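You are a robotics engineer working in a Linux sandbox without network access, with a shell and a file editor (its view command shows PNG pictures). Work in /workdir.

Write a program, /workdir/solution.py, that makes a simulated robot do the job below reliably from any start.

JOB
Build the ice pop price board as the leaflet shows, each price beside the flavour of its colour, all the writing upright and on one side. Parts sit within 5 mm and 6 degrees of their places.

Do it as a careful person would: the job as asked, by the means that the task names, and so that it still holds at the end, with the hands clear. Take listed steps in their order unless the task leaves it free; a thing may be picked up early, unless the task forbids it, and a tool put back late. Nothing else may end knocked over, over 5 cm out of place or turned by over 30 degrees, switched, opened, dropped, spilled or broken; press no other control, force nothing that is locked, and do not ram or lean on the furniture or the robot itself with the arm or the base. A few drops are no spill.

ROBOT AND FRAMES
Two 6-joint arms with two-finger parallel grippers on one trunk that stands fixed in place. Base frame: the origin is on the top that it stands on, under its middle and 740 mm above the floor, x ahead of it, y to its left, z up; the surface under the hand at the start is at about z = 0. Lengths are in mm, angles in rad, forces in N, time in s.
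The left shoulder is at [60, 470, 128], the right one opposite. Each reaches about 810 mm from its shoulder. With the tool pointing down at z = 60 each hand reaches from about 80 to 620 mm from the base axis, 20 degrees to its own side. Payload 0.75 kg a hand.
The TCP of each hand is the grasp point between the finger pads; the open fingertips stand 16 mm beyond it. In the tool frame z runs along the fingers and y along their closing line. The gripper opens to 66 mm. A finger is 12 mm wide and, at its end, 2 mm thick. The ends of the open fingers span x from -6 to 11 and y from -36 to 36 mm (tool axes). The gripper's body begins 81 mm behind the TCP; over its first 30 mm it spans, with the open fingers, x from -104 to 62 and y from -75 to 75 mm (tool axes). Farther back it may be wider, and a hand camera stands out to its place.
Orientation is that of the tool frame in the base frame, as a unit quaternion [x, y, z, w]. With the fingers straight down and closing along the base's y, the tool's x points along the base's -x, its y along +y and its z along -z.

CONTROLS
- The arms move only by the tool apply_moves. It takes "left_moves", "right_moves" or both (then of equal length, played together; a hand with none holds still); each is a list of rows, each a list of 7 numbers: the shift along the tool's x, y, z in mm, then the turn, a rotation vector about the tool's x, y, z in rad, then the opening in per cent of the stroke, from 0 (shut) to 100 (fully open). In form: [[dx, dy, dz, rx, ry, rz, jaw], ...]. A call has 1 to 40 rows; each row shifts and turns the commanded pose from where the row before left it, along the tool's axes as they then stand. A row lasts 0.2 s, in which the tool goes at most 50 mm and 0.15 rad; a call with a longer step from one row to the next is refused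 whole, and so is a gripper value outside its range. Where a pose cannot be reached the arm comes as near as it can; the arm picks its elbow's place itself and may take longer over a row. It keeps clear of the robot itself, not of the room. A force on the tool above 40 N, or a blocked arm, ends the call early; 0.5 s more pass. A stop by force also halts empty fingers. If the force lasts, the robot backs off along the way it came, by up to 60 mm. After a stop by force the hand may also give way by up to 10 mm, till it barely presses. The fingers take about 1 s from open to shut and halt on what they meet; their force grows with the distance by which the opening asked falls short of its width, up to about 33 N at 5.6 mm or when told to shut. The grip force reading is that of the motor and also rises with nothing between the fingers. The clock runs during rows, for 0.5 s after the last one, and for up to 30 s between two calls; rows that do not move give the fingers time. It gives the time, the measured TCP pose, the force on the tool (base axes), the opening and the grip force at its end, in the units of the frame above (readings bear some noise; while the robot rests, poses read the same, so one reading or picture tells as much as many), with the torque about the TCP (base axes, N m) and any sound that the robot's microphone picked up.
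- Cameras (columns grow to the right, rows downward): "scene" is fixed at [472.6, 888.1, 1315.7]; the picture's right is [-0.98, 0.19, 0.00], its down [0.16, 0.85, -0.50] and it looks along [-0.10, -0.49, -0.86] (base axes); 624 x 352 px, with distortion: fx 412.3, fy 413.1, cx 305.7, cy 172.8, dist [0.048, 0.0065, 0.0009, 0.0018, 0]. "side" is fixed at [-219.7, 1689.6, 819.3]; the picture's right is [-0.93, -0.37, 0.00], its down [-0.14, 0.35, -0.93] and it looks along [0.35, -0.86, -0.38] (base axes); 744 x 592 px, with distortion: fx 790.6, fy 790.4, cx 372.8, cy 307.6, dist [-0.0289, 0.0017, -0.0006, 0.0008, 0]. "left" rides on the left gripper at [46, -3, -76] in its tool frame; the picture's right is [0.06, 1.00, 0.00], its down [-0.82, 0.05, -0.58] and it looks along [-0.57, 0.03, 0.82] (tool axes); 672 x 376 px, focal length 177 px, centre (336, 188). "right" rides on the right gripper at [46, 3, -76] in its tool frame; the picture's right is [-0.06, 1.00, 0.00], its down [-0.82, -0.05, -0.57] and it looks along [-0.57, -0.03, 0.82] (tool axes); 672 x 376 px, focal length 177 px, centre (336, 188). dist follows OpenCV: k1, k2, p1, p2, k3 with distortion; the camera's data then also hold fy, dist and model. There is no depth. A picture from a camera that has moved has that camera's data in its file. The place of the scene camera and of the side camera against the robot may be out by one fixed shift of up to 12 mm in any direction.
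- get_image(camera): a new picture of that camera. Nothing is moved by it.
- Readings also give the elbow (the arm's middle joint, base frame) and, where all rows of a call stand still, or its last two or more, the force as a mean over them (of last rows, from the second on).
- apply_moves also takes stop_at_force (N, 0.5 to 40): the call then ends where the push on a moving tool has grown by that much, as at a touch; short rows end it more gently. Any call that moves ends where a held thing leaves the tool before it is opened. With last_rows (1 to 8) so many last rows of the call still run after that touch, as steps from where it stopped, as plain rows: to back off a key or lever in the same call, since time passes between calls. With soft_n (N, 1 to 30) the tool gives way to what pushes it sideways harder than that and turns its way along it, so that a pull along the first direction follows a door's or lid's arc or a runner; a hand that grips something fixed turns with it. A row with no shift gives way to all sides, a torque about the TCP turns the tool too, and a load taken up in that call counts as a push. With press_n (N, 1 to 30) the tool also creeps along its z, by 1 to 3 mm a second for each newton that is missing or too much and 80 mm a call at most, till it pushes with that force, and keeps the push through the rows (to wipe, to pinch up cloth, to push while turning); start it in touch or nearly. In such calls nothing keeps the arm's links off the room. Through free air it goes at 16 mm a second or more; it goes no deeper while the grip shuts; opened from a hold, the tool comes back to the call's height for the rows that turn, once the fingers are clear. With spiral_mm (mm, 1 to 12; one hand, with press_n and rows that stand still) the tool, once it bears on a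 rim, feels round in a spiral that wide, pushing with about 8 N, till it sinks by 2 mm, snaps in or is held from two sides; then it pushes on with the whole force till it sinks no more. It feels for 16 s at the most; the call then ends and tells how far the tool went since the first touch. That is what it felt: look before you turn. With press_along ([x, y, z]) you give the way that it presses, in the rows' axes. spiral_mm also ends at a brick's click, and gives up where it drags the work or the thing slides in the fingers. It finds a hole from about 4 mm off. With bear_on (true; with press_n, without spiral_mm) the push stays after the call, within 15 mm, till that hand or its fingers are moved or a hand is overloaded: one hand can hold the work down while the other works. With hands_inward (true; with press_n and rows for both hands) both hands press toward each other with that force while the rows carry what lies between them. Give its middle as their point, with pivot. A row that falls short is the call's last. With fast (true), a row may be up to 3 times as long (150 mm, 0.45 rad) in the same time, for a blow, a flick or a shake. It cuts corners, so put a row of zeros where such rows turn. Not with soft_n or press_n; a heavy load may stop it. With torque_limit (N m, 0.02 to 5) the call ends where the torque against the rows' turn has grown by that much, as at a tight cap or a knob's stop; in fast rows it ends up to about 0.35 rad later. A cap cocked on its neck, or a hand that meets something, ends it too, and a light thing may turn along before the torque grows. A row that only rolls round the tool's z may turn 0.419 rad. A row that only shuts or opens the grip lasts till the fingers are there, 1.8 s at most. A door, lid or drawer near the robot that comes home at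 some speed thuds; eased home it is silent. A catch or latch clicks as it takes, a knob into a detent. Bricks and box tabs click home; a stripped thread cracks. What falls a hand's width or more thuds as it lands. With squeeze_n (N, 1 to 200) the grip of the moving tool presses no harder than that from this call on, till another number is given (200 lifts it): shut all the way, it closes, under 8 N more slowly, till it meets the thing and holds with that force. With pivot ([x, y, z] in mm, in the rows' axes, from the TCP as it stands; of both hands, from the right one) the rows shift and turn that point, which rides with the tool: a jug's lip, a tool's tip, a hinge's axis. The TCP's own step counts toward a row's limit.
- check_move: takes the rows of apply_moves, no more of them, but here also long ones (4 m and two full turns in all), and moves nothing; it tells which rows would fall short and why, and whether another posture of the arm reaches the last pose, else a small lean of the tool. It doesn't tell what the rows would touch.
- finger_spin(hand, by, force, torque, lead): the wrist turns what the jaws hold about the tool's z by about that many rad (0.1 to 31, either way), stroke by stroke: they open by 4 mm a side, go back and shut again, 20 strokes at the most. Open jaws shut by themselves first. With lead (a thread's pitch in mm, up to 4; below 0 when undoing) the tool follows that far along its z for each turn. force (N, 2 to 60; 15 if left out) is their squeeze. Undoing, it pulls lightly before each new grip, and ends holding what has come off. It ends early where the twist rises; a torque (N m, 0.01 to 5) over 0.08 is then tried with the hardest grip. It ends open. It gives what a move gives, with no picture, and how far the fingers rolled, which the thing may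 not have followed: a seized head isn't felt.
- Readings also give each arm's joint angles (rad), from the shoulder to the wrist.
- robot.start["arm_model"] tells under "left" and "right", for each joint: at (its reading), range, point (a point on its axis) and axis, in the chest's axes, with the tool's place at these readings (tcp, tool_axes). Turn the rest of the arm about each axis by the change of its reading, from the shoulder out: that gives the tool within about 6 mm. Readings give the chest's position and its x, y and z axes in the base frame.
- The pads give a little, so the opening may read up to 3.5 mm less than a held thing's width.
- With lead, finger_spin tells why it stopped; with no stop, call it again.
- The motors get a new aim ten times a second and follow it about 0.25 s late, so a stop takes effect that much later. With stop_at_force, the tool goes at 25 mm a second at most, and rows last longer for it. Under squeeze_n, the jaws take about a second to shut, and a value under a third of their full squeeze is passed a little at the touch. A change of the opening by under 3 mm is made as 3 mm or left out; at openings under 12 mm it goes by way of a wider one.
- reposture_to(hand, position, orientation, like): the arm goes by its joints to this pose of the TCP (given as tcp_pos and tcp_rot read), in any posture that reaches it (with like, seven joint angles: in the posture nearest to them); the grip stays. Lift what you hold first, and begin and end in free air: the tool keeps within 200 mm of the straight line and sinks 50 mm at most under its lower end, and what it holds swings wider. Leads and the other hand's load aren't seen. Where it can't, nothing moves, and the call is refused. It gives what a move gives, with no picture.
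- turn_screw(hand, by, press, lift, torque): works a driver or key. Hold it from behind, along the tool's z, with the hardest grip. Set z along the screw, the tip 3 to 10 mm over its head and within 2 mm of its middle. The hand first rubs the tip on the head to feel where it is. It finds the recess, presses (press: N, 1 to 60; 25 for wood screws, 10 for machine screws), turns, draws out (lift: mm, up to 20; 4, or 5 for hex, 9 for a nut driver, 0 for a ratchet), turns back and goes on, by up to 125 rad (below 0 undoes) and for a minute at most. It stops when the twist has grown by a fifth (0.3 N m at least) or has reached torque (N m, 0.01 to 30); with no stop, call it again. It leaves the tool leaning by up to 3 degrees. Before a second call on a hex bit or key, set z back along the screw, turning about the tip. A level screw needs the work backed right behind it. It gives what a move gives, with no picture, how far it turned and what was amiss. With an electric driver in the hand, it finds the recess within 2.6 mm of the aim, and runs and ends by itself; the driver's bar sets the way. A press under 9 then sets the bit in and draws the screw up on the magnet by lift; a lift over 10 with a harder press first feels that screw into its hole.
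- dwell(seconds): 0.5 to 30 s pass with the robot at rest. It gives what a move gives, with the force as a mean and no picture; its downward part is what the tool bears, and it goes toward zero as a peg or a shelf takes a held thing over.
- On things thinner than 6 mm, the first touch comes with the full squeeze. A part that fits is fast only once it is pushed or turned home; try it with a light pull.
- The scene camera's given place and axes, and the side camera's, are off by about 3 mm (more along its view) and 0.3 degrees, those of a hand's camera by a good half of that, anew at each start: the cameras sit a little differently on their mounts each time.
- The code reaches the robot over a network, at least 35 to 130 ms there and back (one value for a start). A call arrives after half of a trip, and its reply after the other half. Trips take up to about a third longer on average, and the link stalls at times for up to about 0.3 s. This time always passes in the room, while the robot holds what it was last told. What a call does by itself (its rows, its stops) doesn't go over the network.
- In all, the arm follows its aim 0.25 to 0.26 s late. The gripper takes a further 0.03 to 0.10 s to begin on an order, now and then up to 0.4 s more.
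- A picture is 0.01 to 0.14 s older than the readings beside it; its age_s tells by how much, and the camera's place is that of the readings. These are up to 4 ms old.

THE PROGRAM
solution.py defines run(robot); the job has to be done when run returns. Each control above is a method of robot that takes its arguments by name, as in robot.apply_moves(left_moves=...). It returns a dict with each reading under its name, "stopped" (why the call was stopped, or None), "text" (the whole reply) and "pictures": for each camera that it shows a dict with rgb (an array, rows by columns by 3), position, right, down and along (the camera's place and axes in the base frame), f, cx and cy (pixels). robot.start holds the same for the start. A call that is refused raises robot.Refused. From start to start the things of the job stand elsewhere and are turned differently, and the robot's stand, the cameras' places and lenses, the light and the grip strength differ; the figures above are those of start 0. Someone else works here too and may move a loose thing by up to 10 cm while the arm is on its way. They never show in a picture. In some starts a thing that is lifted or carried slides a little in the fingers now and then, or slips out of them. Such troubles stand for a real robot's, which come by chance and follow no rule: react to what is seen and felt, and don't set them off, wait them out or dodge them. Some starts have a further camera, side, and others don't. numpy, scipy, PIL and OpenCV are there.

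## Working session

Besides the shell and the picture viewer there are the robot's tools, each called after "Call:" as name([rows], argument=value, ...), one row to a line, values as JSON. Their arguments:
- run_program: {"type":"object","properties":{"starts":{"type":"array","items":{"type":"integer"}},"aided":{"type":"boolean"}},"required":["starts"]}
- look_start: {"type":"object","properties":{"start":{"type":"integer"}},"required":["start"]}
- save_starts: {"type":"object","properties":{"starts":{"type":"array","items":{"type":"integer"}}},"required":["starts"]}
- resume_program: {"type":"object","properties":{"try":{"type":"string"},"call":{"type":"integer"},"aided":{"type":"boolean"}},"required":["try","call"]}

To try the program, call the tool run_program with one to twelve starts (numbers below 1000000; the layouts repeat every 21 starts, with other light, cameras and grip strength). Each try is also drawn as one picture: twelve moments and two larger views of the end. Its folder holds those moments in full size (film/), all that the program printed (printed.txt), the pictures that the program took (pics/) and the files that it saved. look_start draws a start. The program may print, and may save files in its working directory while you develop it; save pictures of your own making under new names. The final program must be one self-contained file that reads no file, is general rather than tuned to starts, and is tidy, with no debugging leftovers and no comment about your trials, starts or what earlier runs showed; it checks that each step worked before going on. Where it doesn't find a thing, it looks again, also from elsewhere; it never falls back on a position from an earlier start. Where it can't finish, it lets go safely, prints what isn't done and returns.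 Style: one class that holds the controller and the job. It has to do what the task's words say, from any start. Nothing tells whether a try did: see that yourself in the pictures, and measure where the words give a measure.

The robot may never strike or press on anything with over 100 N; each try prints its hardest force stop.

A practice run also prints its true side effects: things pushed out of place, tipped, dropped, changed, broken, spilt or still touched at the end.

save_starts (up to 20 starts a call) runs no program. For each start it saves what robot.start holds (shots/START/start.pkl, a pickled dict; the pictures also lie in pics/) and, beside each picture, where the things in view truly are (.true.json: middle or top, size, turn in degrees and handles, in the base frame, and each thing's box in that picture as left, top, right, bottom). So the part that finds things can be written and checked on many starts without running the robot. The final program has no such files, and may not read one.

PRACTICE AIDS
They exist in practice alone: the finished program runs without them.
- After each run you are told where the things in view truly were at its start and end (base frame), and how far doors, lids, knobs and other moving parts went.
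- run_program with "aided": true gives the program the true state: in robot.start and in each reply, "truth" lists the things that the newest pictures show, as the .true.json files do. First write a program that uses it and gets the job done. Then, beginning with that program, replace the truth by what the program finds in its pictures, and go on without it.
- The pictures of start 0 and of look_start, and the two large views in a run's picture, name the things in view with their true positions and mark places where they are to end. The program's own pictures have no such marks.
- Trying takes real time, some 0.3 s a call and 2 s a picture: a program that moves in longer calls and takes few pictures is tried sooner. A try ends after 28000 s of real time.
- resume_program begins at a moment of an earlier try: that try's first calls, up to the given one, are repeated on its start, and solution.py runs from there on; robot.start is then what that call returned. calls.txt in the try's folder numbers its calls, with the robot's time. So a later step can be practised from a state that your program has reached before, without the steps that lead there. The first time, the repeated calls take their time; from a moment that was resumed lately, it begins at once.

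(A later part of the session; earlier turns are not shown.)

Call:
run_program(starts=[109,110,111,112,113,114,115,116,117,118])

```text
start 109: the program ran to its end; ended at 1048 s after 547 calls; force stops 0; side effects: none; picture: runs/039_start109/film.png
truly, at the start (base frame, mm): price board foot middle [297.0, 47.0, 20.0], turned -105.0 degrees; grooved post middle [488.0, 96.0, 110.0], turned -90.0 degrees; grooved post middle [488.0, 26.0, 110.0], turned -90.0 degrees; grooved post middle [488.0, -44.0, 110.0], turned -90.0 degrees; coconut slat middle [342.0, 348.0, 16.0], turned -80.0 degrees; white price tile middle [264.0, -242.0, 16.0], turned -13.0 degrees; strawberry slat middle [549.0, 256.0, 16.0], turned 98.0 degrees; pink price tile middle [72.0, -154.0, 16.0], turned -94.0 degrees; mango slat middle [142.0, 269.0, 16.0], turned -3.0 degrees; yellow price tile middle [597.0, -83.0, 16.0], turned 86.0 degrees; chocolate slat middle [442.0, 382.0, 16.0], turned -87.0 degrees; brown price tile middle [184.0, -361.0, 16.0], turned 87.0 degrees; lime slat middle [262.0, 376.0, 16.0], turned -89.0 degrees; green price tile middle [145.0, 123.0, 16.0], turned -102.0 degrees; headboard middle [554.0, -305.0, 39.0], turned 60.0 degrees; yellow enamel tin middle [718.0, -530.0, 38.0], turned -90.0 degrees
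truly, at the end (base frame, mm): price board foot middle [297.0, 47.0, 20.0], turned -105.0 degrees; grooved post middle [286.0, 3.0, 113.0], turned -105.0 degrees; grooved post middle [330.0, 174.0, 113.0], turned -105.0 degrees; grooved post middle [264.0, -80.0, 113.0], turned -105.0 degrees; coconut slat middle [307.0, 88.0, 184.0], turned -105.0 degrees; white price tile middle [274.0, -39.0, 184.0], turned -104.0 degrees; strawberry slat middle [308.0, 89.0, 152.0], turned -104.0 degrees; pink price tile middle [275.0, -38.0, 152.0], turned -105.0 degrees; mango slat middle [307.0, 89.0, 120.0], turned -105.0 degrees; yellow price tile middle [274.0, -39.0, 120.0], turned -105.0 degrees; chocolate slat middle [308.0, 90.0, 88.0], turned -104.0 degrees; brown price tile middle [274.0, -39.0, 88.0], turned -105.0 degrees; lime slat middle [307.0, 90.0, 56.0], turned -104.0 degrees; green price tile middle [275.0, -39.0, 56.0], turned -105.0 degrees; headboard middle [297.0, 47.0, 241.0], turned -105.0 degrees
The price board is built.

start 110: the program ran to its end; ended at 1047 s after 546 calls; force stops 0; side effects: none; picture: runs/039_start110/film.png
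truly, at the start (base frame, mm): price board foot middle [334.0, -68.0, 20.0], turned -85.0 degrees; grooved post middle [462.0, -70.0, 110.0], turned -90.0 degrees; grooved post middle [463.0, -140.0, 110.0], turned -90.0 degrees; grooved post middle [463.0, -210.0, 110.0], turned -90.0 degrees; coconut slat middle [294.0, 226.0, 16.0], turned -123.0 degrees; white price tile middle [397.0, -431.0, 16.0], turned -93.0 degrees; strawberry slat middle [484.0, 192.0, 16.0], turned -73.0 degrees; pink price tile middle [202.0, -518.0, 16.0], turned 89.0 degrees; mango slat middle [173.0, 291.0, 16.0], turned 89.0 degrees; yellow price tile middle [204.0, -115.0, 16.0], turned 127.0 degrees; chocolate slat middle [395.0, 208.0, 16.0], turned -99.0 degrees; brown price tile middle [113.0, -189.0, 16.0], turned -60.0 degrees; lime slat middle [193.0, 69.0, 16.0], turned -74.0 degrees; green price tile middle [402.0, -305.0, 16.0], turned -55.0 degrees; headboard middle [561.0, -178.0, 39.0], turned -102.0 degrees; post block middle [463.0, -140.0, 19.0], turned -90.0 degrees
truly, at the end (base frame, mm): price board foot middle [334.0, -68.0, 20.0], turned -85.0 degrees; grooved post middle [323.0, 63.0, 113.0], turned -85.0 degrees; grooved post middle [345.0, -199.0, 113.0], turned -85.0 degrees; grooved post middle [338.0, -113.0, 113.0], turned 95.0 degrees; coconut slat middle [331.0, -26.0, 184.0], turned -85.0 degrees; white price tile middle [342.0, -155.0, 184.0], turned -85.0 degrees; strawberry slat middle [331.0, -23.0, 152.0], turned -85.0 degrees; pink price tile middle [341.0, -156.0, 152.0], turned -85.0 degrees; mango slat middle [330.0, -24.0, 120.0], turned -85.0 degrees; yellow price tile middle [342.0, -155.0, 120.0], turned -85.0 degrees; chocolate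 slat middle [331.0, -26.0, 88.0], turned -86.0 degrees; brown price tile middle [341.0, -155.0, 88.0], turned -85.0 degrees; lime slat middle [331.0, -25.0, 56.0], turned -86.0 degrees; green price tile middle [341.0, -156.0, 56.0], turned -85.0 degrees; headboard middle [334.0, -68.0, 241.0], turned -85.0 degrees
the fingers didn't close on the white tile as they should
the headboard has slipped out of the right hand
The price board is built.

start 111: the program ran to its end; ended at 973 s after 510 calls; force stops 0; side effects: none; picture: runs/039_start111/film.png
truly, at the start (base frame, mm): price board foot middle [334.0, -64.0, 20.0], turned -90.0 degrees; grooved post middle [508.0, 20.0, 110.0], turned -75.0 degrees; grooved post middle [526.0, -48.0, 110.0], turned -75.0 degrees; grooved post middle [544.0, -115.0, 110.0], turned -75.0 degrees; coconut slat middle [520.0, 388.0, 16.0], turned 79.0 degrees; white price tile middle [345.0, -539.0, 16.0], turned 122.0 degrees; strawberry slat middle [500.0, 195.0, 16.0], turned 134.0 degrees; pink price tile middle [538.0, -305.0, 16.0], turned 55.0 degrees; mango slat middle [235.0, 364.0, 16.0], turned 80.0 degrees; yellow price tile middle [455.0, -261.0, 16.0], turned -100.0 degrees; chocolate slat middle [384.0, 373.0, 16.0], turned -61.0 degrees; brown price tile middle [138.0, -343.0, 16.0], turned 22.0 degrees; lime slat middle [136.0, 55.0, 16.0], turned -3.0 degrees; green price tile middle [218.0, -252.0, 16.0], turned -17.0 degrees; headboard middle [398.0, -421.0, 39.0], turned -6.0 degrees; post block middle [526.0, -48.0, 19.0], turned -75.0 degrees
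truly, at the end (base frame, mm): price board foot middle [334.0, -64.0, 20.0], turned -90.0 degrees; grooved post middle [334.0, 67.0, 113.0], turned -90.0 degrees; grooved post middle [334.0, -196.0, 113.0], turned -90.0 degrees; grooved post middle [334.0, -110.0, 113.0], turned -90.0 degrees; coconut slat middle [335.0, -22.0, 184.0], turned -90.0 degrees; white price tile middle [334.0, -153.0, 184.0], turned -90.0 degrees; strawberry slat middle [334.0, -21.0, 152.0], turned -90.0 degrees; pink price tile middle [333.0, -153.0, 152.0], turned -90.0 degrees; mango slat middle [334.0, -21.0, 120.0], turned -90.0 degrees; yellow price tile middle [334.0, -153.0, 120.0], turned -90.0 degrees; chocolate slat middle [334.0, -22.0, 88.0], turned -90.0 degrees; brown price tile middle [333.0, -153.0, 88.0], turned -90.0 degrees; lime slat middle [334.0, -22.0, 56.0], turned -90.0 degrees; green price tile middle [334.0, -153.0, 56.0], turned -91.0 degrees; headboard middle [335.0, -64.0, 241.0], turned -90.0 degrees
the green tile doesn't show where it was
The price board is built.

start 112: the program ran to its end; ended at 1227 s after 607 calls; force stops 0; side effects: none; picture: runs/039_start112/film.png
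truly, at the start (base frame, mm): price board foot middle [264.0, -2.0, 20.0], turned 96.0 degrees; grooved post middle [525.0, 33.0, 110.0], turned -113.0 degrees; grooved post middle [498.0, -31.0, 110.0], turned -113.0 degrees; grooved post middle [472.0, -96.0, 110.0], turned -113.0 degrees; coconut slat middle [334.0, 393.0, 16.0], turned -90.0 degrees; white price tile middle [385.0, -122.0, 16.0], turned -94.0 degrees; strawberry slat middle [474.0, 377.0, 16.0], turned -98.0 degrees; pink price tile middle [56.0, -175.0, 16.0], turned 86.0 degrees; mango slat middle [59.0, 142.0, 16.0], turned -41.0 degrees; yellow price tile middle [381.0, -23.0, 16.0], turned 95.0 degrees; chocolate slat middle [400.0, 364.0, 16.0], turned -111.0 degrees; brown price tile middle [71.0, -67.0, 16.0], turned 75.0 degrees; lime slat middle [263.0, 367.0, 16.0], turned -101.0 degrees; green price tile middle [576.0, -203.0, 16.0], turned 82.0 degrees; headboard middle [393.0, -355.0, 39.0], turned -8.0 degrees; post block middle [498.0, -31.0, 19.0], turned -113.0 degrees
truly, at the end (base frame, mm): price board foot middle [264.0, -2.0, 20.0], turned 96.0 degrees; grooved post middle [251.0, 128.0, 113.0], turned -84.0 degrees; grooved post middle [259.0, 42.0, 113.0], turned -84.0 degrees; grooved post middle [278.0, -133.0, 113.0], turned -84.0 degrees; coconut slat middle [269.0, -46.0, 184.0], turned 96.0 degrees; white price tile middle [255.0, 85.0, 184.0], turned 96.0 degrees; strawberry slat middle [269.0, -47.0, 152.0], turned 96.0 degrees; pink price tile middle [255.0, 85.0, 152.0], turned 95.0 degrees; mango slat middle [268.0, -46.0, 120.0], turned 96.0 degrees; yellow price tile middle [255.0, 86.0, 120.0], turned 96.0 degrees; chocolate slat middle [269.0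, -45.0, 88.0], turned 96.0 degrees; brown price tile middle [255.0, 86.0, 88.0], turned 96.0 degrees; lime slat middle [268.0, -45.0, 56.0], turned 96.0 degrees; green price tile middle [255.0, 85.0, 56.0], turned 96.0 degrees; headboard middle [264.0, -2.0, 241.0], turned 96.0 degrees
the green slat has slipped out of the left hand
The price board is built.

start 113: the program ran to its end; ended at 917 s after 502 calls; force stops 0; side effects: none; picture: runs/039_start113/film.png
truly, at the start (base frame, mm): price board foot middle [281.0, -55.0, 20.0], turned -95.0 degrees; grooved post middle [512.0, 47.0, 110.0], turned -96.0 degrees; grooved post middle [505.0, -23.0, 110.0], turned -96.0 degrees; grooved post middle [498.0, -93.0, 110.0], turned -96.0 degrees; coconut slat middle [301.0, 190.0, 16.0], turned -170.0 degrees; white price tile middle [148.0, -232.0, 16.0], turned -64.0 degrees; strawberry slat middle [450.0, 379.0, 16.0], turned -179.0 degrees; pink price tile middle [91.0, 1.0, 16.0], turned 114.0 degrees; mango slat middle [240.0, 387.0, 16.0], turned 3.0 degrees; yellow price tile middle [493.0, -463.0, 16.0], turned -4.0 degrees; chocolate slat middle [471.0, 190.0, 16.0], turned -101.0 degrees; brown price tile middle [256.0, -441.0, 16.0], turned 168.0 degrees; lime slat middle [105.0, 128.0, 16.0], turned -50.0 degrees; green price tile middle [402.0, -308.0, 16.0], turned -70.0 degrees; headboard middle [670.0, -132.0, 39.0], turned -53.0 degrees; post block middle [505.0, -23.0, 19.0], turned -96.0 degrees
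truly, at the end (base frame, mm): price board foot middle [281.0, -55.0, 20.0], turned -95.0 degrees; grooved post middle [292.0, 77.0, 113.0], turned -95.0 degrees; grooved post middle [271.0, -186.0, 113.0], turned -95.0 degrees; grooved post middle [278.0, -99.0, 113.0], turned -95.0 degrees; coconut slat middle [285.0, -12.0, 184.0], turned -94.0 degrees; white price tile middle [274.0, -142.0, 184.0], turned -95.0 degrees; strawberry slat middle [285.0, -10.0, 152.0], turned -95.0 degrees; pink price tile middle [274.0, -141.0, 152.0], turned -95.0 degrees; mango slat middle [285.0, -11.0, 120.0], turned -95.0 degrees; yellow price tile middle [274.0, -143.0, 120.0], turned -95.0 degrees; chocolate slat middle [285.0, -12.0, 88.0], turned -95.0 degrees; brown price tile middle [274.0, -142.0, 88.0], turned -95.0 degrees; lime slat middle [285.0, -11.0, 56.0], turned -95.0 degrees; green price tile middle [274.0, -143.0, 56.0], turned -95.0 degrees; headboard middle [282.0, -55.0, 241.0], turned -95.0 degrees
The price board is built.

start 114: the program ran to its end; ended at 983 s after 507 calls; force stops 0; side effects: none; picture: runs/039_start114/film.png
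truly, at the start (base frame, mm): price board foot middle [286.0, 74.0, 20.0], turned -83.0 degrees; grooved post middle [418.0, 185.0, 110.0], turned -90.0 degrees; grooved post middle [418.0, 115.0, 110.0], turned -90.0 degrees; grooved post middle [418.0, 45.0, 110.0], turned -90.0 degrees; coconut slat middle [318.0, 387.0, 16.0], turned -90.0 degrees; white price tile middle [-1.0, -142.0, 16.0], turned -114.0 degrees; strawberry slat middle [412.0, 318.0, 16.0], turned -92.0 degrees; pink price tile middle [62.0, -288.0, 16.0], turned 58.0 degrees; mango slat middle [183.0, 349.0, 16.0], turned -111.0 degrees; yellow price tile middle [395.0, -140.0, 16.0], turned 160.0 degrees; chocolate slat middle [524.0, -2.0, 16.0], turned -125.0 degrees; brown price tile middle [116.0, -52.0, 16.0], turned 69.0 degrees; lime slat middle [277.0, 379.0, 16.0], turned -95.0 degrees; green price tile middle [150.0, -129.0, 16.0], turned -163.0 degrees; headboard middle [353.0, -285.0, 39.0], turned 19.0 degrees; post block middle [418.0, 115.0, 19.0], turned -90.0 degrees
truly, at the end (base frame, mm): price board foot middle [286.0, 74.0, 20.0], turned -83.0 degrees; grooved post middle [269.0, 204.0, 113.0], turned 97.0 degrees; grooved post middle [292.0, 29.0, 113.0], turned -83.0 degrees; grooved post middle [302.0, -56.0, 113.0], turned -82.0 degrees; coconut slat middle [280.0, 116.0, 184.0], turned -83.0 degrees; white price tile middle [296.0, -14.0, 184.0], turned -82.0 degrees; strawberry slat middle [280.0, 117.0, 152.0], turned -83.0 degrees; pink price tile middle [297.0, -13.0, 152.0], turned -83.0 degrees; mango slat middle [280.0, 117.0, 120.0], turned -83.0 degrees; yellow price tile middle [297.0, -15.0, 120.0], turned -83.0 degrees; chocolate slat middle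 [281.0, 116.0, 88.0], turned -83.0 degrees; brown price tile middle [297.0, -13.0, 88.0], turned -83.0 degrees; lime slat middle [281.0, 116.0, 56.0], turned -83.0 degrees; green price tile middle [296.0, -13.0, 56.0], turned -83.0 degrees; headboard middle [285.0, 73.0, 241.0], turned -83.0 degrees; price board leaflet middle [593.0, 482.0, 133.0], turned -88.0 degrees
The price board is built.

start 115: the program ran to its end; ended at 858 s after 473 calls; force stops 0; side effects: none; picture: runs/039_start115/film.png
truly, at the start (base frame, mm): price board foot middle [201.0, 6.0, 20.0], turned -106.0 degrees; grooved post middle [406.0, 132.0, 110.0], turned -95.0 degrees; grooved post middle [400.0, 62.0, 110.0], turned -95.0 degrees; grooved post middle [393.0, -7.0, 110.0], turned -95.0 degrees; coconut slat middle [300.0, 389.0, 16.0], turned 93.0 degrees; white price tile middle [-25.0, -164.0, 16.0], turned 118.0 degrees; strawberry slat middle [491.0, 284.0, 16.0], turned 110.0 degrees; pink price tile middle [299.0, -429.0, 16.0], turned -24.0 degrees; mango slat middle [161.0, 313.0, 16.0], turned -176.0 degrees; yellow price tile middle [341.0, -315.0, 16.0], turned 179.0 degrees; chocolate slat middle [377.0, 277.0, 16.0], turned -88.0 degrees; brown price tile middle [149.0, -285.0, 16.0], turned 12.0 degrees; lime slat middle [185.0, 245.0, 16.0], turned -162.0 degrees; green price tile middle [386.0, -139.0, 16.0], turned 179.0 degrees; headboard middle [601.0, -140.0, 39.0], turned 158.0 degrees; post block middle [400.0, 62.0, 19.0], turned -95.0 degrees
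truly, at the end (base frame, mm): price board foot middle [201.0, 6.0, 20.0], turned -106.0 degrees; grooved post middle [239.0, 132.0, 113.0], turned 74.0 degrees; grooved post middle [189.0, -37.0, 113.0], turned -106.0 degrees; grooved post middle [165.0, -120.0, 113.0], turned -107.0 degrees; coconut slat middle [215.0, 47.0, 184.0], turned -106.0 degrees; white price tile middle [177.0, -78.0, 184.0], turned -106.0 degrees; strawberry slat middle [215.0, 47.0, 152.0], turned -106.0 degrees; pink price tile middle [177.0, -79.0, 152.0], turned -107.0 degrees; mango slat middle [214.0, 48.0, 120.0], turned -106.0 degrees; yellow price tile middle [177.0, -79.0, 120.0], turned -107.0 degrees; chocolate slat middle [214.0, 48.0, 88.0], turned -106.0 degrees; brown price tile middle [177.0, -78.0, 88.0], turned -106.0 degrees; lime slat middle [213.0, 48.0, 56.0], turned -106.0 degrees; green price tile middle [176.0, -78.0, 56.0], turned -106.0 degrees; headboard middle [202.0, 5.0, 241.0], turned -106.0 degrees
The price board is built.

start 116: the program ran to its end; ended at 1252 s after 663 calls; force stops 0; side effects: none; picture: runs/039_start116/film.png
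truly, at the start (base frame, mm): price board foot middle [167.0, -151.0, 20.0], turned 8.0 degrees; grooved post middle [428.0, 40.0, 110.0], turned -90.0 degrees; grooved post middle [428.0, -30.0, 110.0], turned -90.0 degrees; grooved post middle [428.0, -100.0, 110.0], turned -90.0 degrees; coconut slat middle [390.0, 342.0, 16.0], turned -107.0 degrees; white price tile middle [252.0, -298.0, 16.0], turned -57.0 degrees; strawberry slat middle [434.0, 212.0, 16.0], turned 172.0 degrees; pink price tile middle [308.0, -410.0, 16.0], turned -46.0 degrees; mango slat middle [93.0, 119.0, 16.0], turned -8.0 degrees; yellow price tile middle [427.0, -261.0, 16.0], turned 161.0 degrees; chocolate slat middle [422.0, 131.0, 16.0], turned -180.0 degrees; brown price tile middle [-10.0, -324.0, 16.0], turned 81.0 degrees; lime slat middle [263.0, 118.0, 16.0], turned -95.0 degrees; green price tile middle [438.0, -191.0, 16.0], turned -164.0 degrees; headboard middle [531.0, -94.0, 39.0], turned 92.0 degrees; post block middle [428.0, -30.0, 19.0], turned -90.0 degrees
truly, at the end (base frame, mm): price board foot middle [167.0, -151.0, 20.0], turned 8.0 degrees; grooved post middle [297.0, -133.0, 113.0], turned -172.0 degrees; grooved post middle [212.0, -145.0, 113.0], turned -173.0 degrees; grooved post middle [37.0, -168.0, 113.0], turned -172.0 degrees; coconut slat middle [126.0, -156.0, 184.0], turned 8.0 degrees; white price tile middle [254.0, -140.0, 184.0], turned 8.0 degrees; strawberry slat middle [125.0, -156.0, 152.0], turned 8.0 degrees; pink price tile middle [256.0, -139.0, 152.0], turned 8.0 degrees; mango slat middle [125.0, -156.0, 120.0], turned 8.0 degrees; yellow price tile middle [255.0, -139.0, 120.0], turned 8.0 degrees; chocolate slat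 middle [125.0, -156.0, 88.0], turned 8.0 degrees; brown price tile middle [255.0, -139.0, 88.0], turned 7.0 degrees; lime slat middle [125.0, -156.0, 56.0], turned 8.0 degrees; green price tile middle [255.0, -139.0, 56.0], turned 8.0 degrees; headboard middle [167.0, -150.0, 241.0], turned 8.0 degrees
the post 1 has slipped out of the right hand
row 1 steps farther than a row can; nothing moved
the pink slat has slipped out of the right hand
the headboard doesn't go in
The price board is built.

start 117: the program ran to its end; ended at 1097 s after 548 calls; force stops 0; side effects: none; picture: runs/039_start117/film.png
truly, at the start (base frame, mm): price board foot middle [354.0, -144.0, 20.0], turned 90.0 degrees; grooved post middle [505.0, -8.0, 110.0], turned -91.0 degrees; grooved post middle [503.0, -78.0, 110.0], turned -91.0 degrees; grooved post middle [501.0, -148.0, 110.0], turned -91.0 degrees; coconut slat middle [346.0, 265.0, 16.0], turned -123.0 degrees; white price tile middle [300.0, -379.0, 16.0], turned -68.0 degrees; strawberry slat middle [457.0, 99.0, 16.0], turned 179.0 degrees; pink price tile middle [511.0, -296.0, 16.0], turned -12.0 degrees; mango slat middle [228.0, 135.0, 16.0], turned -67.0 degrees; yellow price tile middle [249.0, -448.0, 16.0], turned -94.0 degrees; chocolate slat middle [441.0, 51.0, 16.0], turned 178.0 degrees; brown price tile middle [199.0, -312.0, 16.0], turned 15.0 degrees; lime slat middle [106.0, 24.0, 16.0], turned -73.0 degrees; green price tile middle [528.0, -224.0, 16.0], turned -178.0 degrees; headboard middle [405.0, -490.0, 39.0], turned -94.0 degrees; post block middle [503.0, -78.0, 19.0], turned -91.0 degrees
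truly, at the end (base frame, mm): price board foot middle [354.0, -144.0, 20.0], turned 90.0 degrees; grooved post middle [354.0, -13.0, 113.0], turned -90.0 degrees; grooved post middle [354.0, -99.0, 113.0], turned -89.0 degrees; grooved post middle [355.0, -276.0, 113.0], turned -90.0 degrees; coconut slat middle [354.0, -189.0, 184.0], turned 90.0 degrees; white price tile middle [353.0, -56.0, 184.0], turned 90.0 degrees; strawberry slat middle [354.0, -189.0, 152.0], turned 90.0 degrees; pink price tile middle [354.0, -57.0, 152.0], turned 90.0 degrees; mango slat middle [355.0, -188.0, 120.0], turned 90.0 degrees; yellow price tile middle [355.0, -57.0, 120.0], turned 90.0 degrees; chocolate slat middle [355.0, -188.0, 88.0], turned 90.0 degrees; brown price tile middle [354.0, -57.0, 88.0], turned 90.0 degrees; lime slat middle [355.0, -188.0, 56.0], turned 90.0 degrees; green price tile middle [355.0, -57.0, 56.0], turned 91.0 degrees; headboard middle [355.0, -144.0, 241.0], turned 90.0 degrees; price board leaflet middle [622.0, 349.0, 133.0], turned -100.0 degrees
the yellow slat has slipped out of the right hand
The price board is built.

start 118: the program ran to its end; ended at 934 s after 552 calls; force stops 0; side effects: none; picture: runs/039_start118/film.png
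truly, at the start (base frame, mm): price board foot middle [303.0, -30.0, 20.0], turned -90.0 degrees; grooved post middle [454.0, 44.0, 110.0], turned -96.0 degrees; grooved post middle [447.0, -26.0, 110.0], turned -96.0 degrees; grooved post middle [440.0, -95.0, 110.0], turned -96.0 degrees; coconut slat middle [268.0, 338.0, 16.0], turned -75.0 degrees; white price tile middle [612.0, -273.0, 16.0], turned -116.0 degrees; strawberry slat middle [326.0, 181.0, 16.0], turned -177.0 degrees; pink price tile middle [551.0, -383.0, 16.0], turned -67.0 degrees; mango slat middle [338.0, 341.0, 16.0], turned -98.0 degrees; yellow price tile middle [113.0, -108.0, 16.0], turned -32.0 degrees; chocolate slat middle [413.0, 387.0, 16.0], turned -102.0 degrees; brown price tile middle [308.0, -484.0, 16.0], turned 172.0 degrees; lime slat middle [110.0, 134.0, 16.0], turned -112.0 degrees; green price tile middle [258.0, -368.0, 16.0], turned -12.0 degrees; headboard middle [401.0, -300.0, 39.0], turned 91.0 degrees; post block middle [447.0, -26.0, 19.0], turned -96.0 degrees
truly, at the end (base frame, mm): price board foot middle [303.0, -30.0, 20.0], turned -90.0 degrees; grooved post middle [303.0, 101.0, 113.0], turned -90.0 degrees; grooved post middle [303.0, -161.0, 113.0], turned -90.0 degrees; grooved post middle [303.0, -75.0, 113.0], turned -90.0 degrees; coconut slat middle [302.0, 12.0, 184.0], turned -90.0 degrees; white price tile middle [303.0, -117.0, 184.0], turned -90.0 degrees; strawberry slat middle [303.0, 14.0, 152.0], turned -90.0 degrees; pink price tile middle [304.0, -118.0, 152.0], turned -90.0 degrees; mango slat middle [304.0, 14.0, 120.0], turned -90.0 degrees; yellow price tile middle [304.0, -118.0, 120.0], turned -90.0 degrees; chocolate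 slat middle [304.0, 14.0, 88.0], turned -90.0 degrees; brown price tile middle [303.0, -119.0, 88.0], turned -90.0 degrees; lime slat middle [303.0, 13.0, 56.0], turned -90.0 degrees; green price tile middle [303.0, -119.0, 56.0], turned -90.0 degrees; headboard middle [303.0, -30.0, 241.0], turned -90.0 degrees; price board leaflet middle [593.0, 365.0, 133.0], turned -96.0 degrees
the white tile doesn't show where it was
the white tile doesn't show where it was
The price board is built.
```

```bash
cd /workdir && ls && ls src && cat src/4_motion.py
```

```text
a1.py
a2.py
a3.py
a4.py
a5.py
b1.py
b2.py
b3.py
b4.py
b5.py
b6.py
b7.py
c1.py
c2.py
c3.py
c4.py
c5.py
cs.pkl
cs.py
cs2.py
cu.py
devlib.py
e1.py
e2.py
e3.py
e4.py
e5.py
e6.py
e7.py
e8.py
ed.py
endpics.py
ends032.png
f1.py
f2.py
f3.py
fa.pkl
fa.py
faces.pkl
faces2.pkl
fb.py
final_033.py
g1.py
g2.py
g3.py
g4.py
g5.py
g6.py
g7.py
g8.py
g9.py
ins.py
jm.py
last96.png
lf.py
lg.sh
lib0.py
limits.pkl
m1.py
mc.py
mc1.pkl
mc2.pkl
mc2.py
mc3.py
mc3_1.pkl
mc3_2.pkl
mc4.py
mem.py
mk.py
mkres.py
mock.py
p1.py
pics
pl.py
plan.py
pr.py
pr2.py
ps.py
r1.py
r2.py
r3.py
rel.py
runs
seg.sh
sh.py
shots
sm.py
solution.py
src
src_009
src_012
src_017
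src_021
src_025
src_030
src_031
src_038
start0
t1.py
t2.py
t3.py
t4.py
tools.py
v
vis0.py
wrap.py
xe.py
1_geometry.py
2_parts.py
3_pictures.py
4_motion.py
5_seeing.py
6_looking.py
7_handling.py
8_job.py
collect.py
dev.py
steps.py
x_check.py
x_drop.py
x_exp.py
# ---------------------------------------------------------------- the job

HOME = (240, 390, 320, -30, 0)
# Poses of the left hand (the right one's are mirrored): x, y, z, then heading and lean in degrees.
SURVEY = ((300, 200, 300, 0, 0), (200, 200, 290, 0, 8), (340, 170, 310, 0, -24), (360, 260, 330, -10, -44),
          (300, 170, 300, -80, -20), (280, 190, 300, -90, 0), (280, 340, 310, -90, 0), (330, 420, 320, 0, -15),
          (270, 400, 290, 0, 8), (330, 400, 310, 60, -20), (190, 270, 290, -125, 0))
UNSURVEYED = np.array([solid((150, 800), 700, (0, 215)), solid((480, 800), 700, (0, 270))])

# What is kept clear of later, for the sake of low things that may have been moved or are no part of the job.
CLUTTER = np.array([solid((-80, 800), 750, (0, 40)), solid((630, 800), 750, (0, 80))])
APPROACH, LIFT, HANDOVER_WAY = 60.0, 100.0, 70.0
NO_PLAN = np.inf, None, None, None


def stand_pose(hand, x, y, z, heading, lean):
    side = 1 if hand == "left" else -1
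    return frame((x, side * y, z), side * np.radians(heading) * Z) @ DOWN @ frame(turn=np.radians(lean) * Y)


def read_tool(reply, hand):
    tool = link_poses(hand, np.delete(reply[hand + "_joint angles"], 2) * JOINT_SIGNS[hand])[2]
    tool[:3, 3] = reply[hand + "_tcp_pos"]
    return tool


def read_camera(picture):
    return from_twist(twist(from_axes(picture["right"], picture["down"], picture["along"], picture["position"])))


class PriceBoard:
    """Holds the robot and what is known about the table, and builds the board."""

    def __init__(self, robot):
        self.robot = robot
        self.random = np.random.default_rng(0)
        self.things, self.survey = [], []
        self.attempt, self.failures = None, []
        self.clutter = UNSURVEYED
        self.covariance = np.diag(np.tile(ARM_SIGMA, 2) ** 2)
        self.arms = {}
        for index, hand in enumerate(HANDS):
            picture = robot.start["pictures"][hand]
            tool = read_tool(robot.start, hand)
            self.arms[hand] = SimpleNamespace(
                q=joint_angles(hand, tool), aim=None, gap=STROKE, opening=STROKE, load=None, grasp=None, tint=None,
                slop_at=np.zeros(6), mount=inv(tool) @ read_camera(picture),
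                lag=np.stack([np.zeros(6), FRICTION_LAG], 1),
                lag_covariance=np.tile(np.diag([0.006, 0.002]) ** 2, (6, 1, 1)), errors=np.zeros(len(ARM_SIGMA)),
                slots=np.arange(len(ARM_SIGMA)) + index * len(ARM_SIGMA))
        self.foot = self.add_thing("foot", "foot", "dark wood")
        self.block = self.add_thing("post block", "block", "dark wood")
        self.leaflet = self.add_thing("leaflet", "leaflet", "white")
        self.posts = [self.add_thing(f"post {number}", "post", "light wood") for number in (1, 2, 3)]
        for post, x in zip(self.posts, BLOCK_SOCKETS):
            post.base, post.seat = self.block, frame((x, 0, BLOCK_TOP))
        self.slats = [self.add_thing(f"{colour} slat", "slat", colour) for colour in ROWS]
        self.tiles = [self.add_thing(f"{colour} tile", "tile", colour) for colour in ROWS]
        self.pieces = [piece for row in zip(self.slats, self.tiles) for piece in row]
        self.headboard = self.add_thing("headboard", "headboard", "blue")

    # ------------------------------------------------------------ where things are

    def tool(self, hand):
        return true_links(hand, self.arms[hand].q, self.arms[hand].errors)[2]

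    def pose(self, thing):
        """The thing's pose on the table; that of a held thing is kept in the frame of the tool."""
        return self.tool(thing.holder) @ thing.pose if thing.holder else thing.pose

    def joints(self, hand, tool):
        """Joint readings at which the tool truly has these poses."""
        errors = self.arms[hand].errors
        ideal = inv(base_error(hand, errors)) @ tool @ inv(from_twist(errors[TOOL] + errors[SLOP]))
        return joint_angles(hand, ideal) - errors[OFFSETS]

    def body(self, hand, q, gap=None):
        """The arm's solids at these joint angles: upper arm first, then forearm, then hand."""
        shapes = UPPER_ARM_SHAPE, FOREARM_SHAPE, hand_shape(self.arms[hand].gap if gap is None else gap)
        links = true_links(hand, q, self.arms[hand].errors)
        return np.concatenate([moved(link, shape) for link, shape in zip(links, shapes)], -3)

    def solids(self, without=()):
        """The solids of all things that are known to stand on the table."""
        shapes = [moved(thing.pose, BULK[thing.kind]) for thing in self.things
                  if thing.pose is not None and not thing.holder and not any(thing is other for other in without)]
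        return np.concatenate([ROOM[:0]] + shapes)

    def obstacles(self, without=()):
        return np.concatenate([ROOM, ROBOT_STAND, self.solids(without)])

    def unknown(self):
        """Room that may be taken by things whose place isn't known: each may have fallen and lie nearby, or have
        stayed on its feet."""
        rooms = list(self.clutter)
        for thing in self.things:
            if thing.pose is None and thing.guess is not None:
                rooms += list(moved(thing.guess, BULK[thing.kind]))
            if thing.pose is None and thing.last_pose is not None:
                corners = moved(thing.last_pose, marks(thing.kind))
                low, high = corners.min(0), corners.max(0)
                for margin, top in ((100, 90), (100 if thing.base else 50, FOOT_TOP + PIN_TOP)):
                    rooms.append(solid(*zip(low[:2] - margin, high[:2] + margin), (0, min(top, high[2] + 15))))
        return np.array(rooms)

    def loaded_body(self, hand, q):
        load, body = self.arms[hand].load, self.body(hand, q)
        if load is None:
            return body
        tool = true_links(hand, q, self.arms[hand].errors)[2]
        return np.concatenate([body, moved(tool @ load.pose, BULK[load.kind])], -3)

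    def room(self, hand, q, *obstacles, gap=None):
        """Clearances of the arm (with its load, if no gap is given) at each row of joint angles: first from the robot
        itself, less what the robot keeps by itself, then from each set of obstacles."""
        body = self.loaded_body(hand, q) if gap is None else self.body(hand, q, gap)
        upper = inv(true_links(hand, q, self.arms[hand].errors)[0])[:, None]
        folded = body[:, 4:] @ np.swapaxes(upper[..., :3, :3], -1, -2) + upper[..., None, :3, 3]
        own = np.min([separation(body[:, 1:], TRUNK, 50.0) - 15, separation(folded, UPPER_ARM_SHAPE),
                      2 * base_room(hand, q, self.arms[hand].gap if gap is None else gap) + 8], 0)
        return np.array([own] + [separation(body[:, 1:], solids) for solids in obstacles])

    def free_hands(self):
        return [hand for hand in HANDS if self.arms[hand].load is None]

    def other_arm(self, hand):
        return self.loaded_body(OTHER[hand], self.arms[OTHER[hand]].q)

    # ------------------------------------------------------------ moving

    def read(self, reply):
        for hand, arm in self.arms.items():
            q = joint_angles(hand, read_tool(reply, hand))
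            arm.lag_covariance[:, 0, 0] += effort(q - arm.q) * 0.0002 ** 2
            arm.q, arm.gap = q, reply[hand + "_finger_gap"]
            self.drift(hand, q)

    def synchronise(self, hand):
        """Makes the commanded pose, from which all rows count, equal to the measured one."""
        arm = self.arms[hand]
        tool = link_poses(hand, arm.q)[2]
        try:
            self.read(self.robot.reposture_to(
                hand=hand, position=tool[:3, 3].tolist(),
                orientation=Rotation.from_matrix(tool[:3, :3]).as_quat().tolist(),
                like=np.insert(arm.q * JOINT_SIGNS[hand], 2, 0).tolist()))
        except self.robot.Refused:
            pass
        arm.aim = arm.q.copy()

    def play(self, hand, aims):
        """Commands these joint angles in turn, and tells whether the robot let the arm follow them all. Raises
        RuntimeError if the arm is stopped or loses its load."""
        arm = self.arms[hand]
        for first in range(0, len(aims), 40):
            batch = aims[first:first + 40]
            poses = link_poses(hand, np.vstack([arm.aim, batch]))[2]
            rows = [step + [min(100.0, 100 * arm.opening / STROKE)]
                    for step in twist(inv(poses[:-1]) @ poses[1:]).tolist()]
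            reply = self.robot.apply_moves(**{hand + "_moves": rows})
            self.read(reply)
            stopped, short = reply["stopped"] or "", "out of reach" in reply["text"]
            arm.aim = arm.q.copy() if stopped else batch[-1]
            if (stopped or short) and "measured one" not in stopped:
                self.synchronise(hand)
            self.check_loads(stopped)
            if stopped:
                raise RuntimeError(stopped)
            if short:
                return False
        return True

    def follow(self, hand, path, slack=0.002, free=True):
        """Runs along a path of joint angles. A joint lags its aim by its sag plus, against the way that it goes,
        its friction: both are made up for, and learnt anew from each move through free air."""
        arm = self.arms[hand]
        mark, side, aims = arm.q, np.zeros(6), [arm.aim]
        for q in path:
            moving = abs(q - mark) > slack
            side = np.where(moving, np.sign(q - mark), side)
            mark = np.where(moving, q, mark)
            aim = q + arm.lag[:, 0] + side * arm.lag[:, 1]
            poses = link_poses(hand, np.array([aims[-1], aim]))[2]
            step = twist(inv(poses[0]) @ poses[1])
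            count = int(max(norm(step[:3]) / 47, norm(step[3:]) / 0.14)) + 1
            aims += list(np.linspace(aims[-1], aim, count + 1)[1:])
        if not self.play(hand, np.array(aims[1:] + aims[-1:])):
            return False
        for joint in np.nonzero(side * free)[0]:
            covariance, weights = arm.lag_covariance[joint], np.array([1, side[joint]])
            covariance[0, 0] += 0.001 ** 2
            gain = covariance @ weights / (weights @ covariance @ weights + 0.002 ** 2)
            arm.lag[joint] += gain * np.clip(arm.aim[joint] - arm.q[joint] - weights @ arm.lag[joint], -0.02, 0.02)
            covariance -= np.outer(gain, weights @ covariance)
        return True

    def miss(self, hand, tool):
        """About how far the fingers are from where they would be at this pose of the tool."""
        way = twist(inv(tool) @ self.tool(hand))
        return max(norm(way[:3]), 90 * norm(way[3:]))

    def settle(self, hand, tool, tolerance, tries, free=True):
        """Corrects the pose until the tool is this near to the given one, and tells how far off it stays."""
        for _ in range(tries):
            if self.miss(hand, tool) > tolerance:
                self.follow(hand, [self.joints(hand, tool)], slack=0.001, free=free)
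        return self.miss(hand, tool)

    def glide(self, hand, tools, step=14.0, free=True):
        """Moves the tool along a straight line to this pose, or through these poses with a halt at each."""
        poses = [self.tool(hand)]
        for tool in np.reshape(tools, (-1, 4, 4)):
            way = twist(inv(poses[-1]) @ tool)
            count = int(max(norm(way[:3]), 250 * norm(way[3:])) / step) + 1
            poses += list(poses[-1] @ from_twist(np.outer(np.arange(1, count + 1) / count, way))) + [tool]
        return self.follow(hand, self.joints(hand, np.array(poses[1:-1])), free=free)

    def set_opening(self, hand, opening):
        arm = self.arms[hand]
        if arm.opening != opening:
            arm.opening = opening
            self.play(hand, np.array([arm.aim] * 2))

    def route(self, hand, goal):
        """Corners of a path through free room to these joint angles, or None."""
        start = self.arms[hand].q
        ends = np.array([start, goal])
        unknown = self.unknown()
        unknown = unknown[self.room(hand, goal[None], *unknown[:, None])[1:, 0] > 0]
        obstacles, margins = (self.obstacles(), self.other_arm(hand), unknown), np.array([[22], [22], [34], [22]])
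        end_room = self.room(hand, ends, *obstacles)[:, None]
        if end_room[..., 1].min() < 0 or spare(goal) < -0.03:
            return None

        def free(a, b):
            q = np.linspace(a, b, int(effort(b - a) / 25) + 2)
            needed = np.minimum(margins, (end_room - 1 + 0.1 * effort(q[:, None] - ends)).min(2))
            return all((self.room(hand, q[i::3], *obstacles) >= needed[:, i::3]).all() for i in range(min(3, len(q))))

        # Two trees of free ways grow from the ends until they meet; each entry is the way to its last corner.
        trees, way = ([[start]], [[goal]]), [start, goal] if free(start, goal) else None
        for turn in range(0 if way else 1200):
            own, other = trees[turn % 2], trees[1 - turn % 2]
            aim = ends[turn % 2] + self.random.random() ** 2 * (ends[1 - turn % 2] - ends[turn % 2])
            spread = min(0.6 + turn / 100, 2)
            aim += (self.random.normal(size=6) * (.3, .3, .3, .3, .3, .4) - (0, .5, 0, 0, 0, 0)) * spread
            aim = aim.clip(JOINT_LOW, JOINT_HIGH)
            branch = min(own, key=lambda branch: effort(branch[-1] - aim))
            corner = branch[-1] + (aim - branch[-1]) * min(1, self.random.uniform(40, 400) / effort(aim - branch[-1]))
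            if free(branch[-1], corner):
                own.append(branch + [corner])
                nearest = min(other, key=lambda branch: effort(branch[-1] - corner))
                if free(corner, nearest[-1]):
                    way = (own[-1] + nearest[::-1])[::1 - 2 * (turn % 2)]
                    break
        if way is None:
            return None
        for _ in range(12 if len(way) > 2 else 0):
            first, last = sorted(self.random.choice(len(way) - 1, 2, replace=False))
            cut = [way[index] + self.random.random() * (way[index + 1] - way[index]) for index in (first, last)]
            if free(*cut):
                way = way[:first + 1] + cut + way[last + 1:]
        corners, index = [], 0
        while index < len(way) - 1:
            index = next(later for later in range(len(way) - 1, index, -1)
                         if later == index + 1 or free(way[index], way[later]))
            corners.append(way[index])
        return corners

    def run_route(self, hand, corners):
        path = [self.arms[hand].q]
        for corner in corners:
            start, step = path[-1], corner - path[-1]
            poses = link_poses(hand, np.linspace(start, corner, 9))[2]
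            ways = twist(inv(poses[:-1]) @ poses[1:])
            count = int(8 * max(norm(ways[:, :3], axis=1).max() / 42, norm(ways[:, 3:], axis=1).max() / 0.13)) + 2
            speeds = np.minimum(np.minimum(np.arange(count), np.arange(count)[::-1]) + 1, 2)
            path += list(start + np.outer(np.cumsum(speeds) / speeds.sum(), step))
        return self.follow(hand, path[1:])

    def go(self, hand, q):
        """Takes the arm to these joint angles round all obstacles, if there is a way."""
        for _ in range(2):
            corners = self.route(hand, q)
            if corners is None or self.run_route(hand, corners):
                return corners is not None
        return False

    def travel(self, hand, tool, keep_off=ROOM[:0]):
        """Takes the tool to this pose. The other arm makes way if it has to, or if it is near the given solids."""
        crowded = len(keep_off) and separation(keep_off[None], self.other_arm(hand))[0] < 34
        if crowded or not self.go(hand, self.joints(hand, tool)):
            self.park(OTHER[hand])
            if not self.go(hand, self.joints(hand, tool)):
                raise RuntimeError(f"no free way for the {hand} arm")

    def park(self, hand):
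        home = self.joints(hand, stand_pose(hand, *HOME))
        if effort(home - self.arms[hand].q) > 30:
            self.go(hand, home)

    def park_all(self):
        for hand in HANDS + HANDS[:1]:
            self.park(hand)
```

```bash
cd /workdir && grep -n -B8 -A8 "steps farther" runs/039_start116/log.txt | cut -c1-260; cat mk.py
```

```text
import glob,sys
def source(dev=True):
    src=''.join(open(f).read() for f in sorted(glob.glob('/workdir/src/[0-9]_*.py')))
    if dev:
        a="support=share @ matched / (share.sum() + 1e-9)";assert src.count(a)==1
        src=src.replace(a,a+", edges=edges, matched=matched")
    return src
if __name__=='__main__':
    dev='final' not in sys.argv
    src=source(dev)+(open('/workdir/src/dev.py').read() if dev else '')
    for f in sys.argv[1:]:
        if f.endswith('.py'): src+=open(f).read()
    compile(src,'s','exec');open('/workdir/solution.py','w').write(src);print(len(src.splitlines()),'lines')
```

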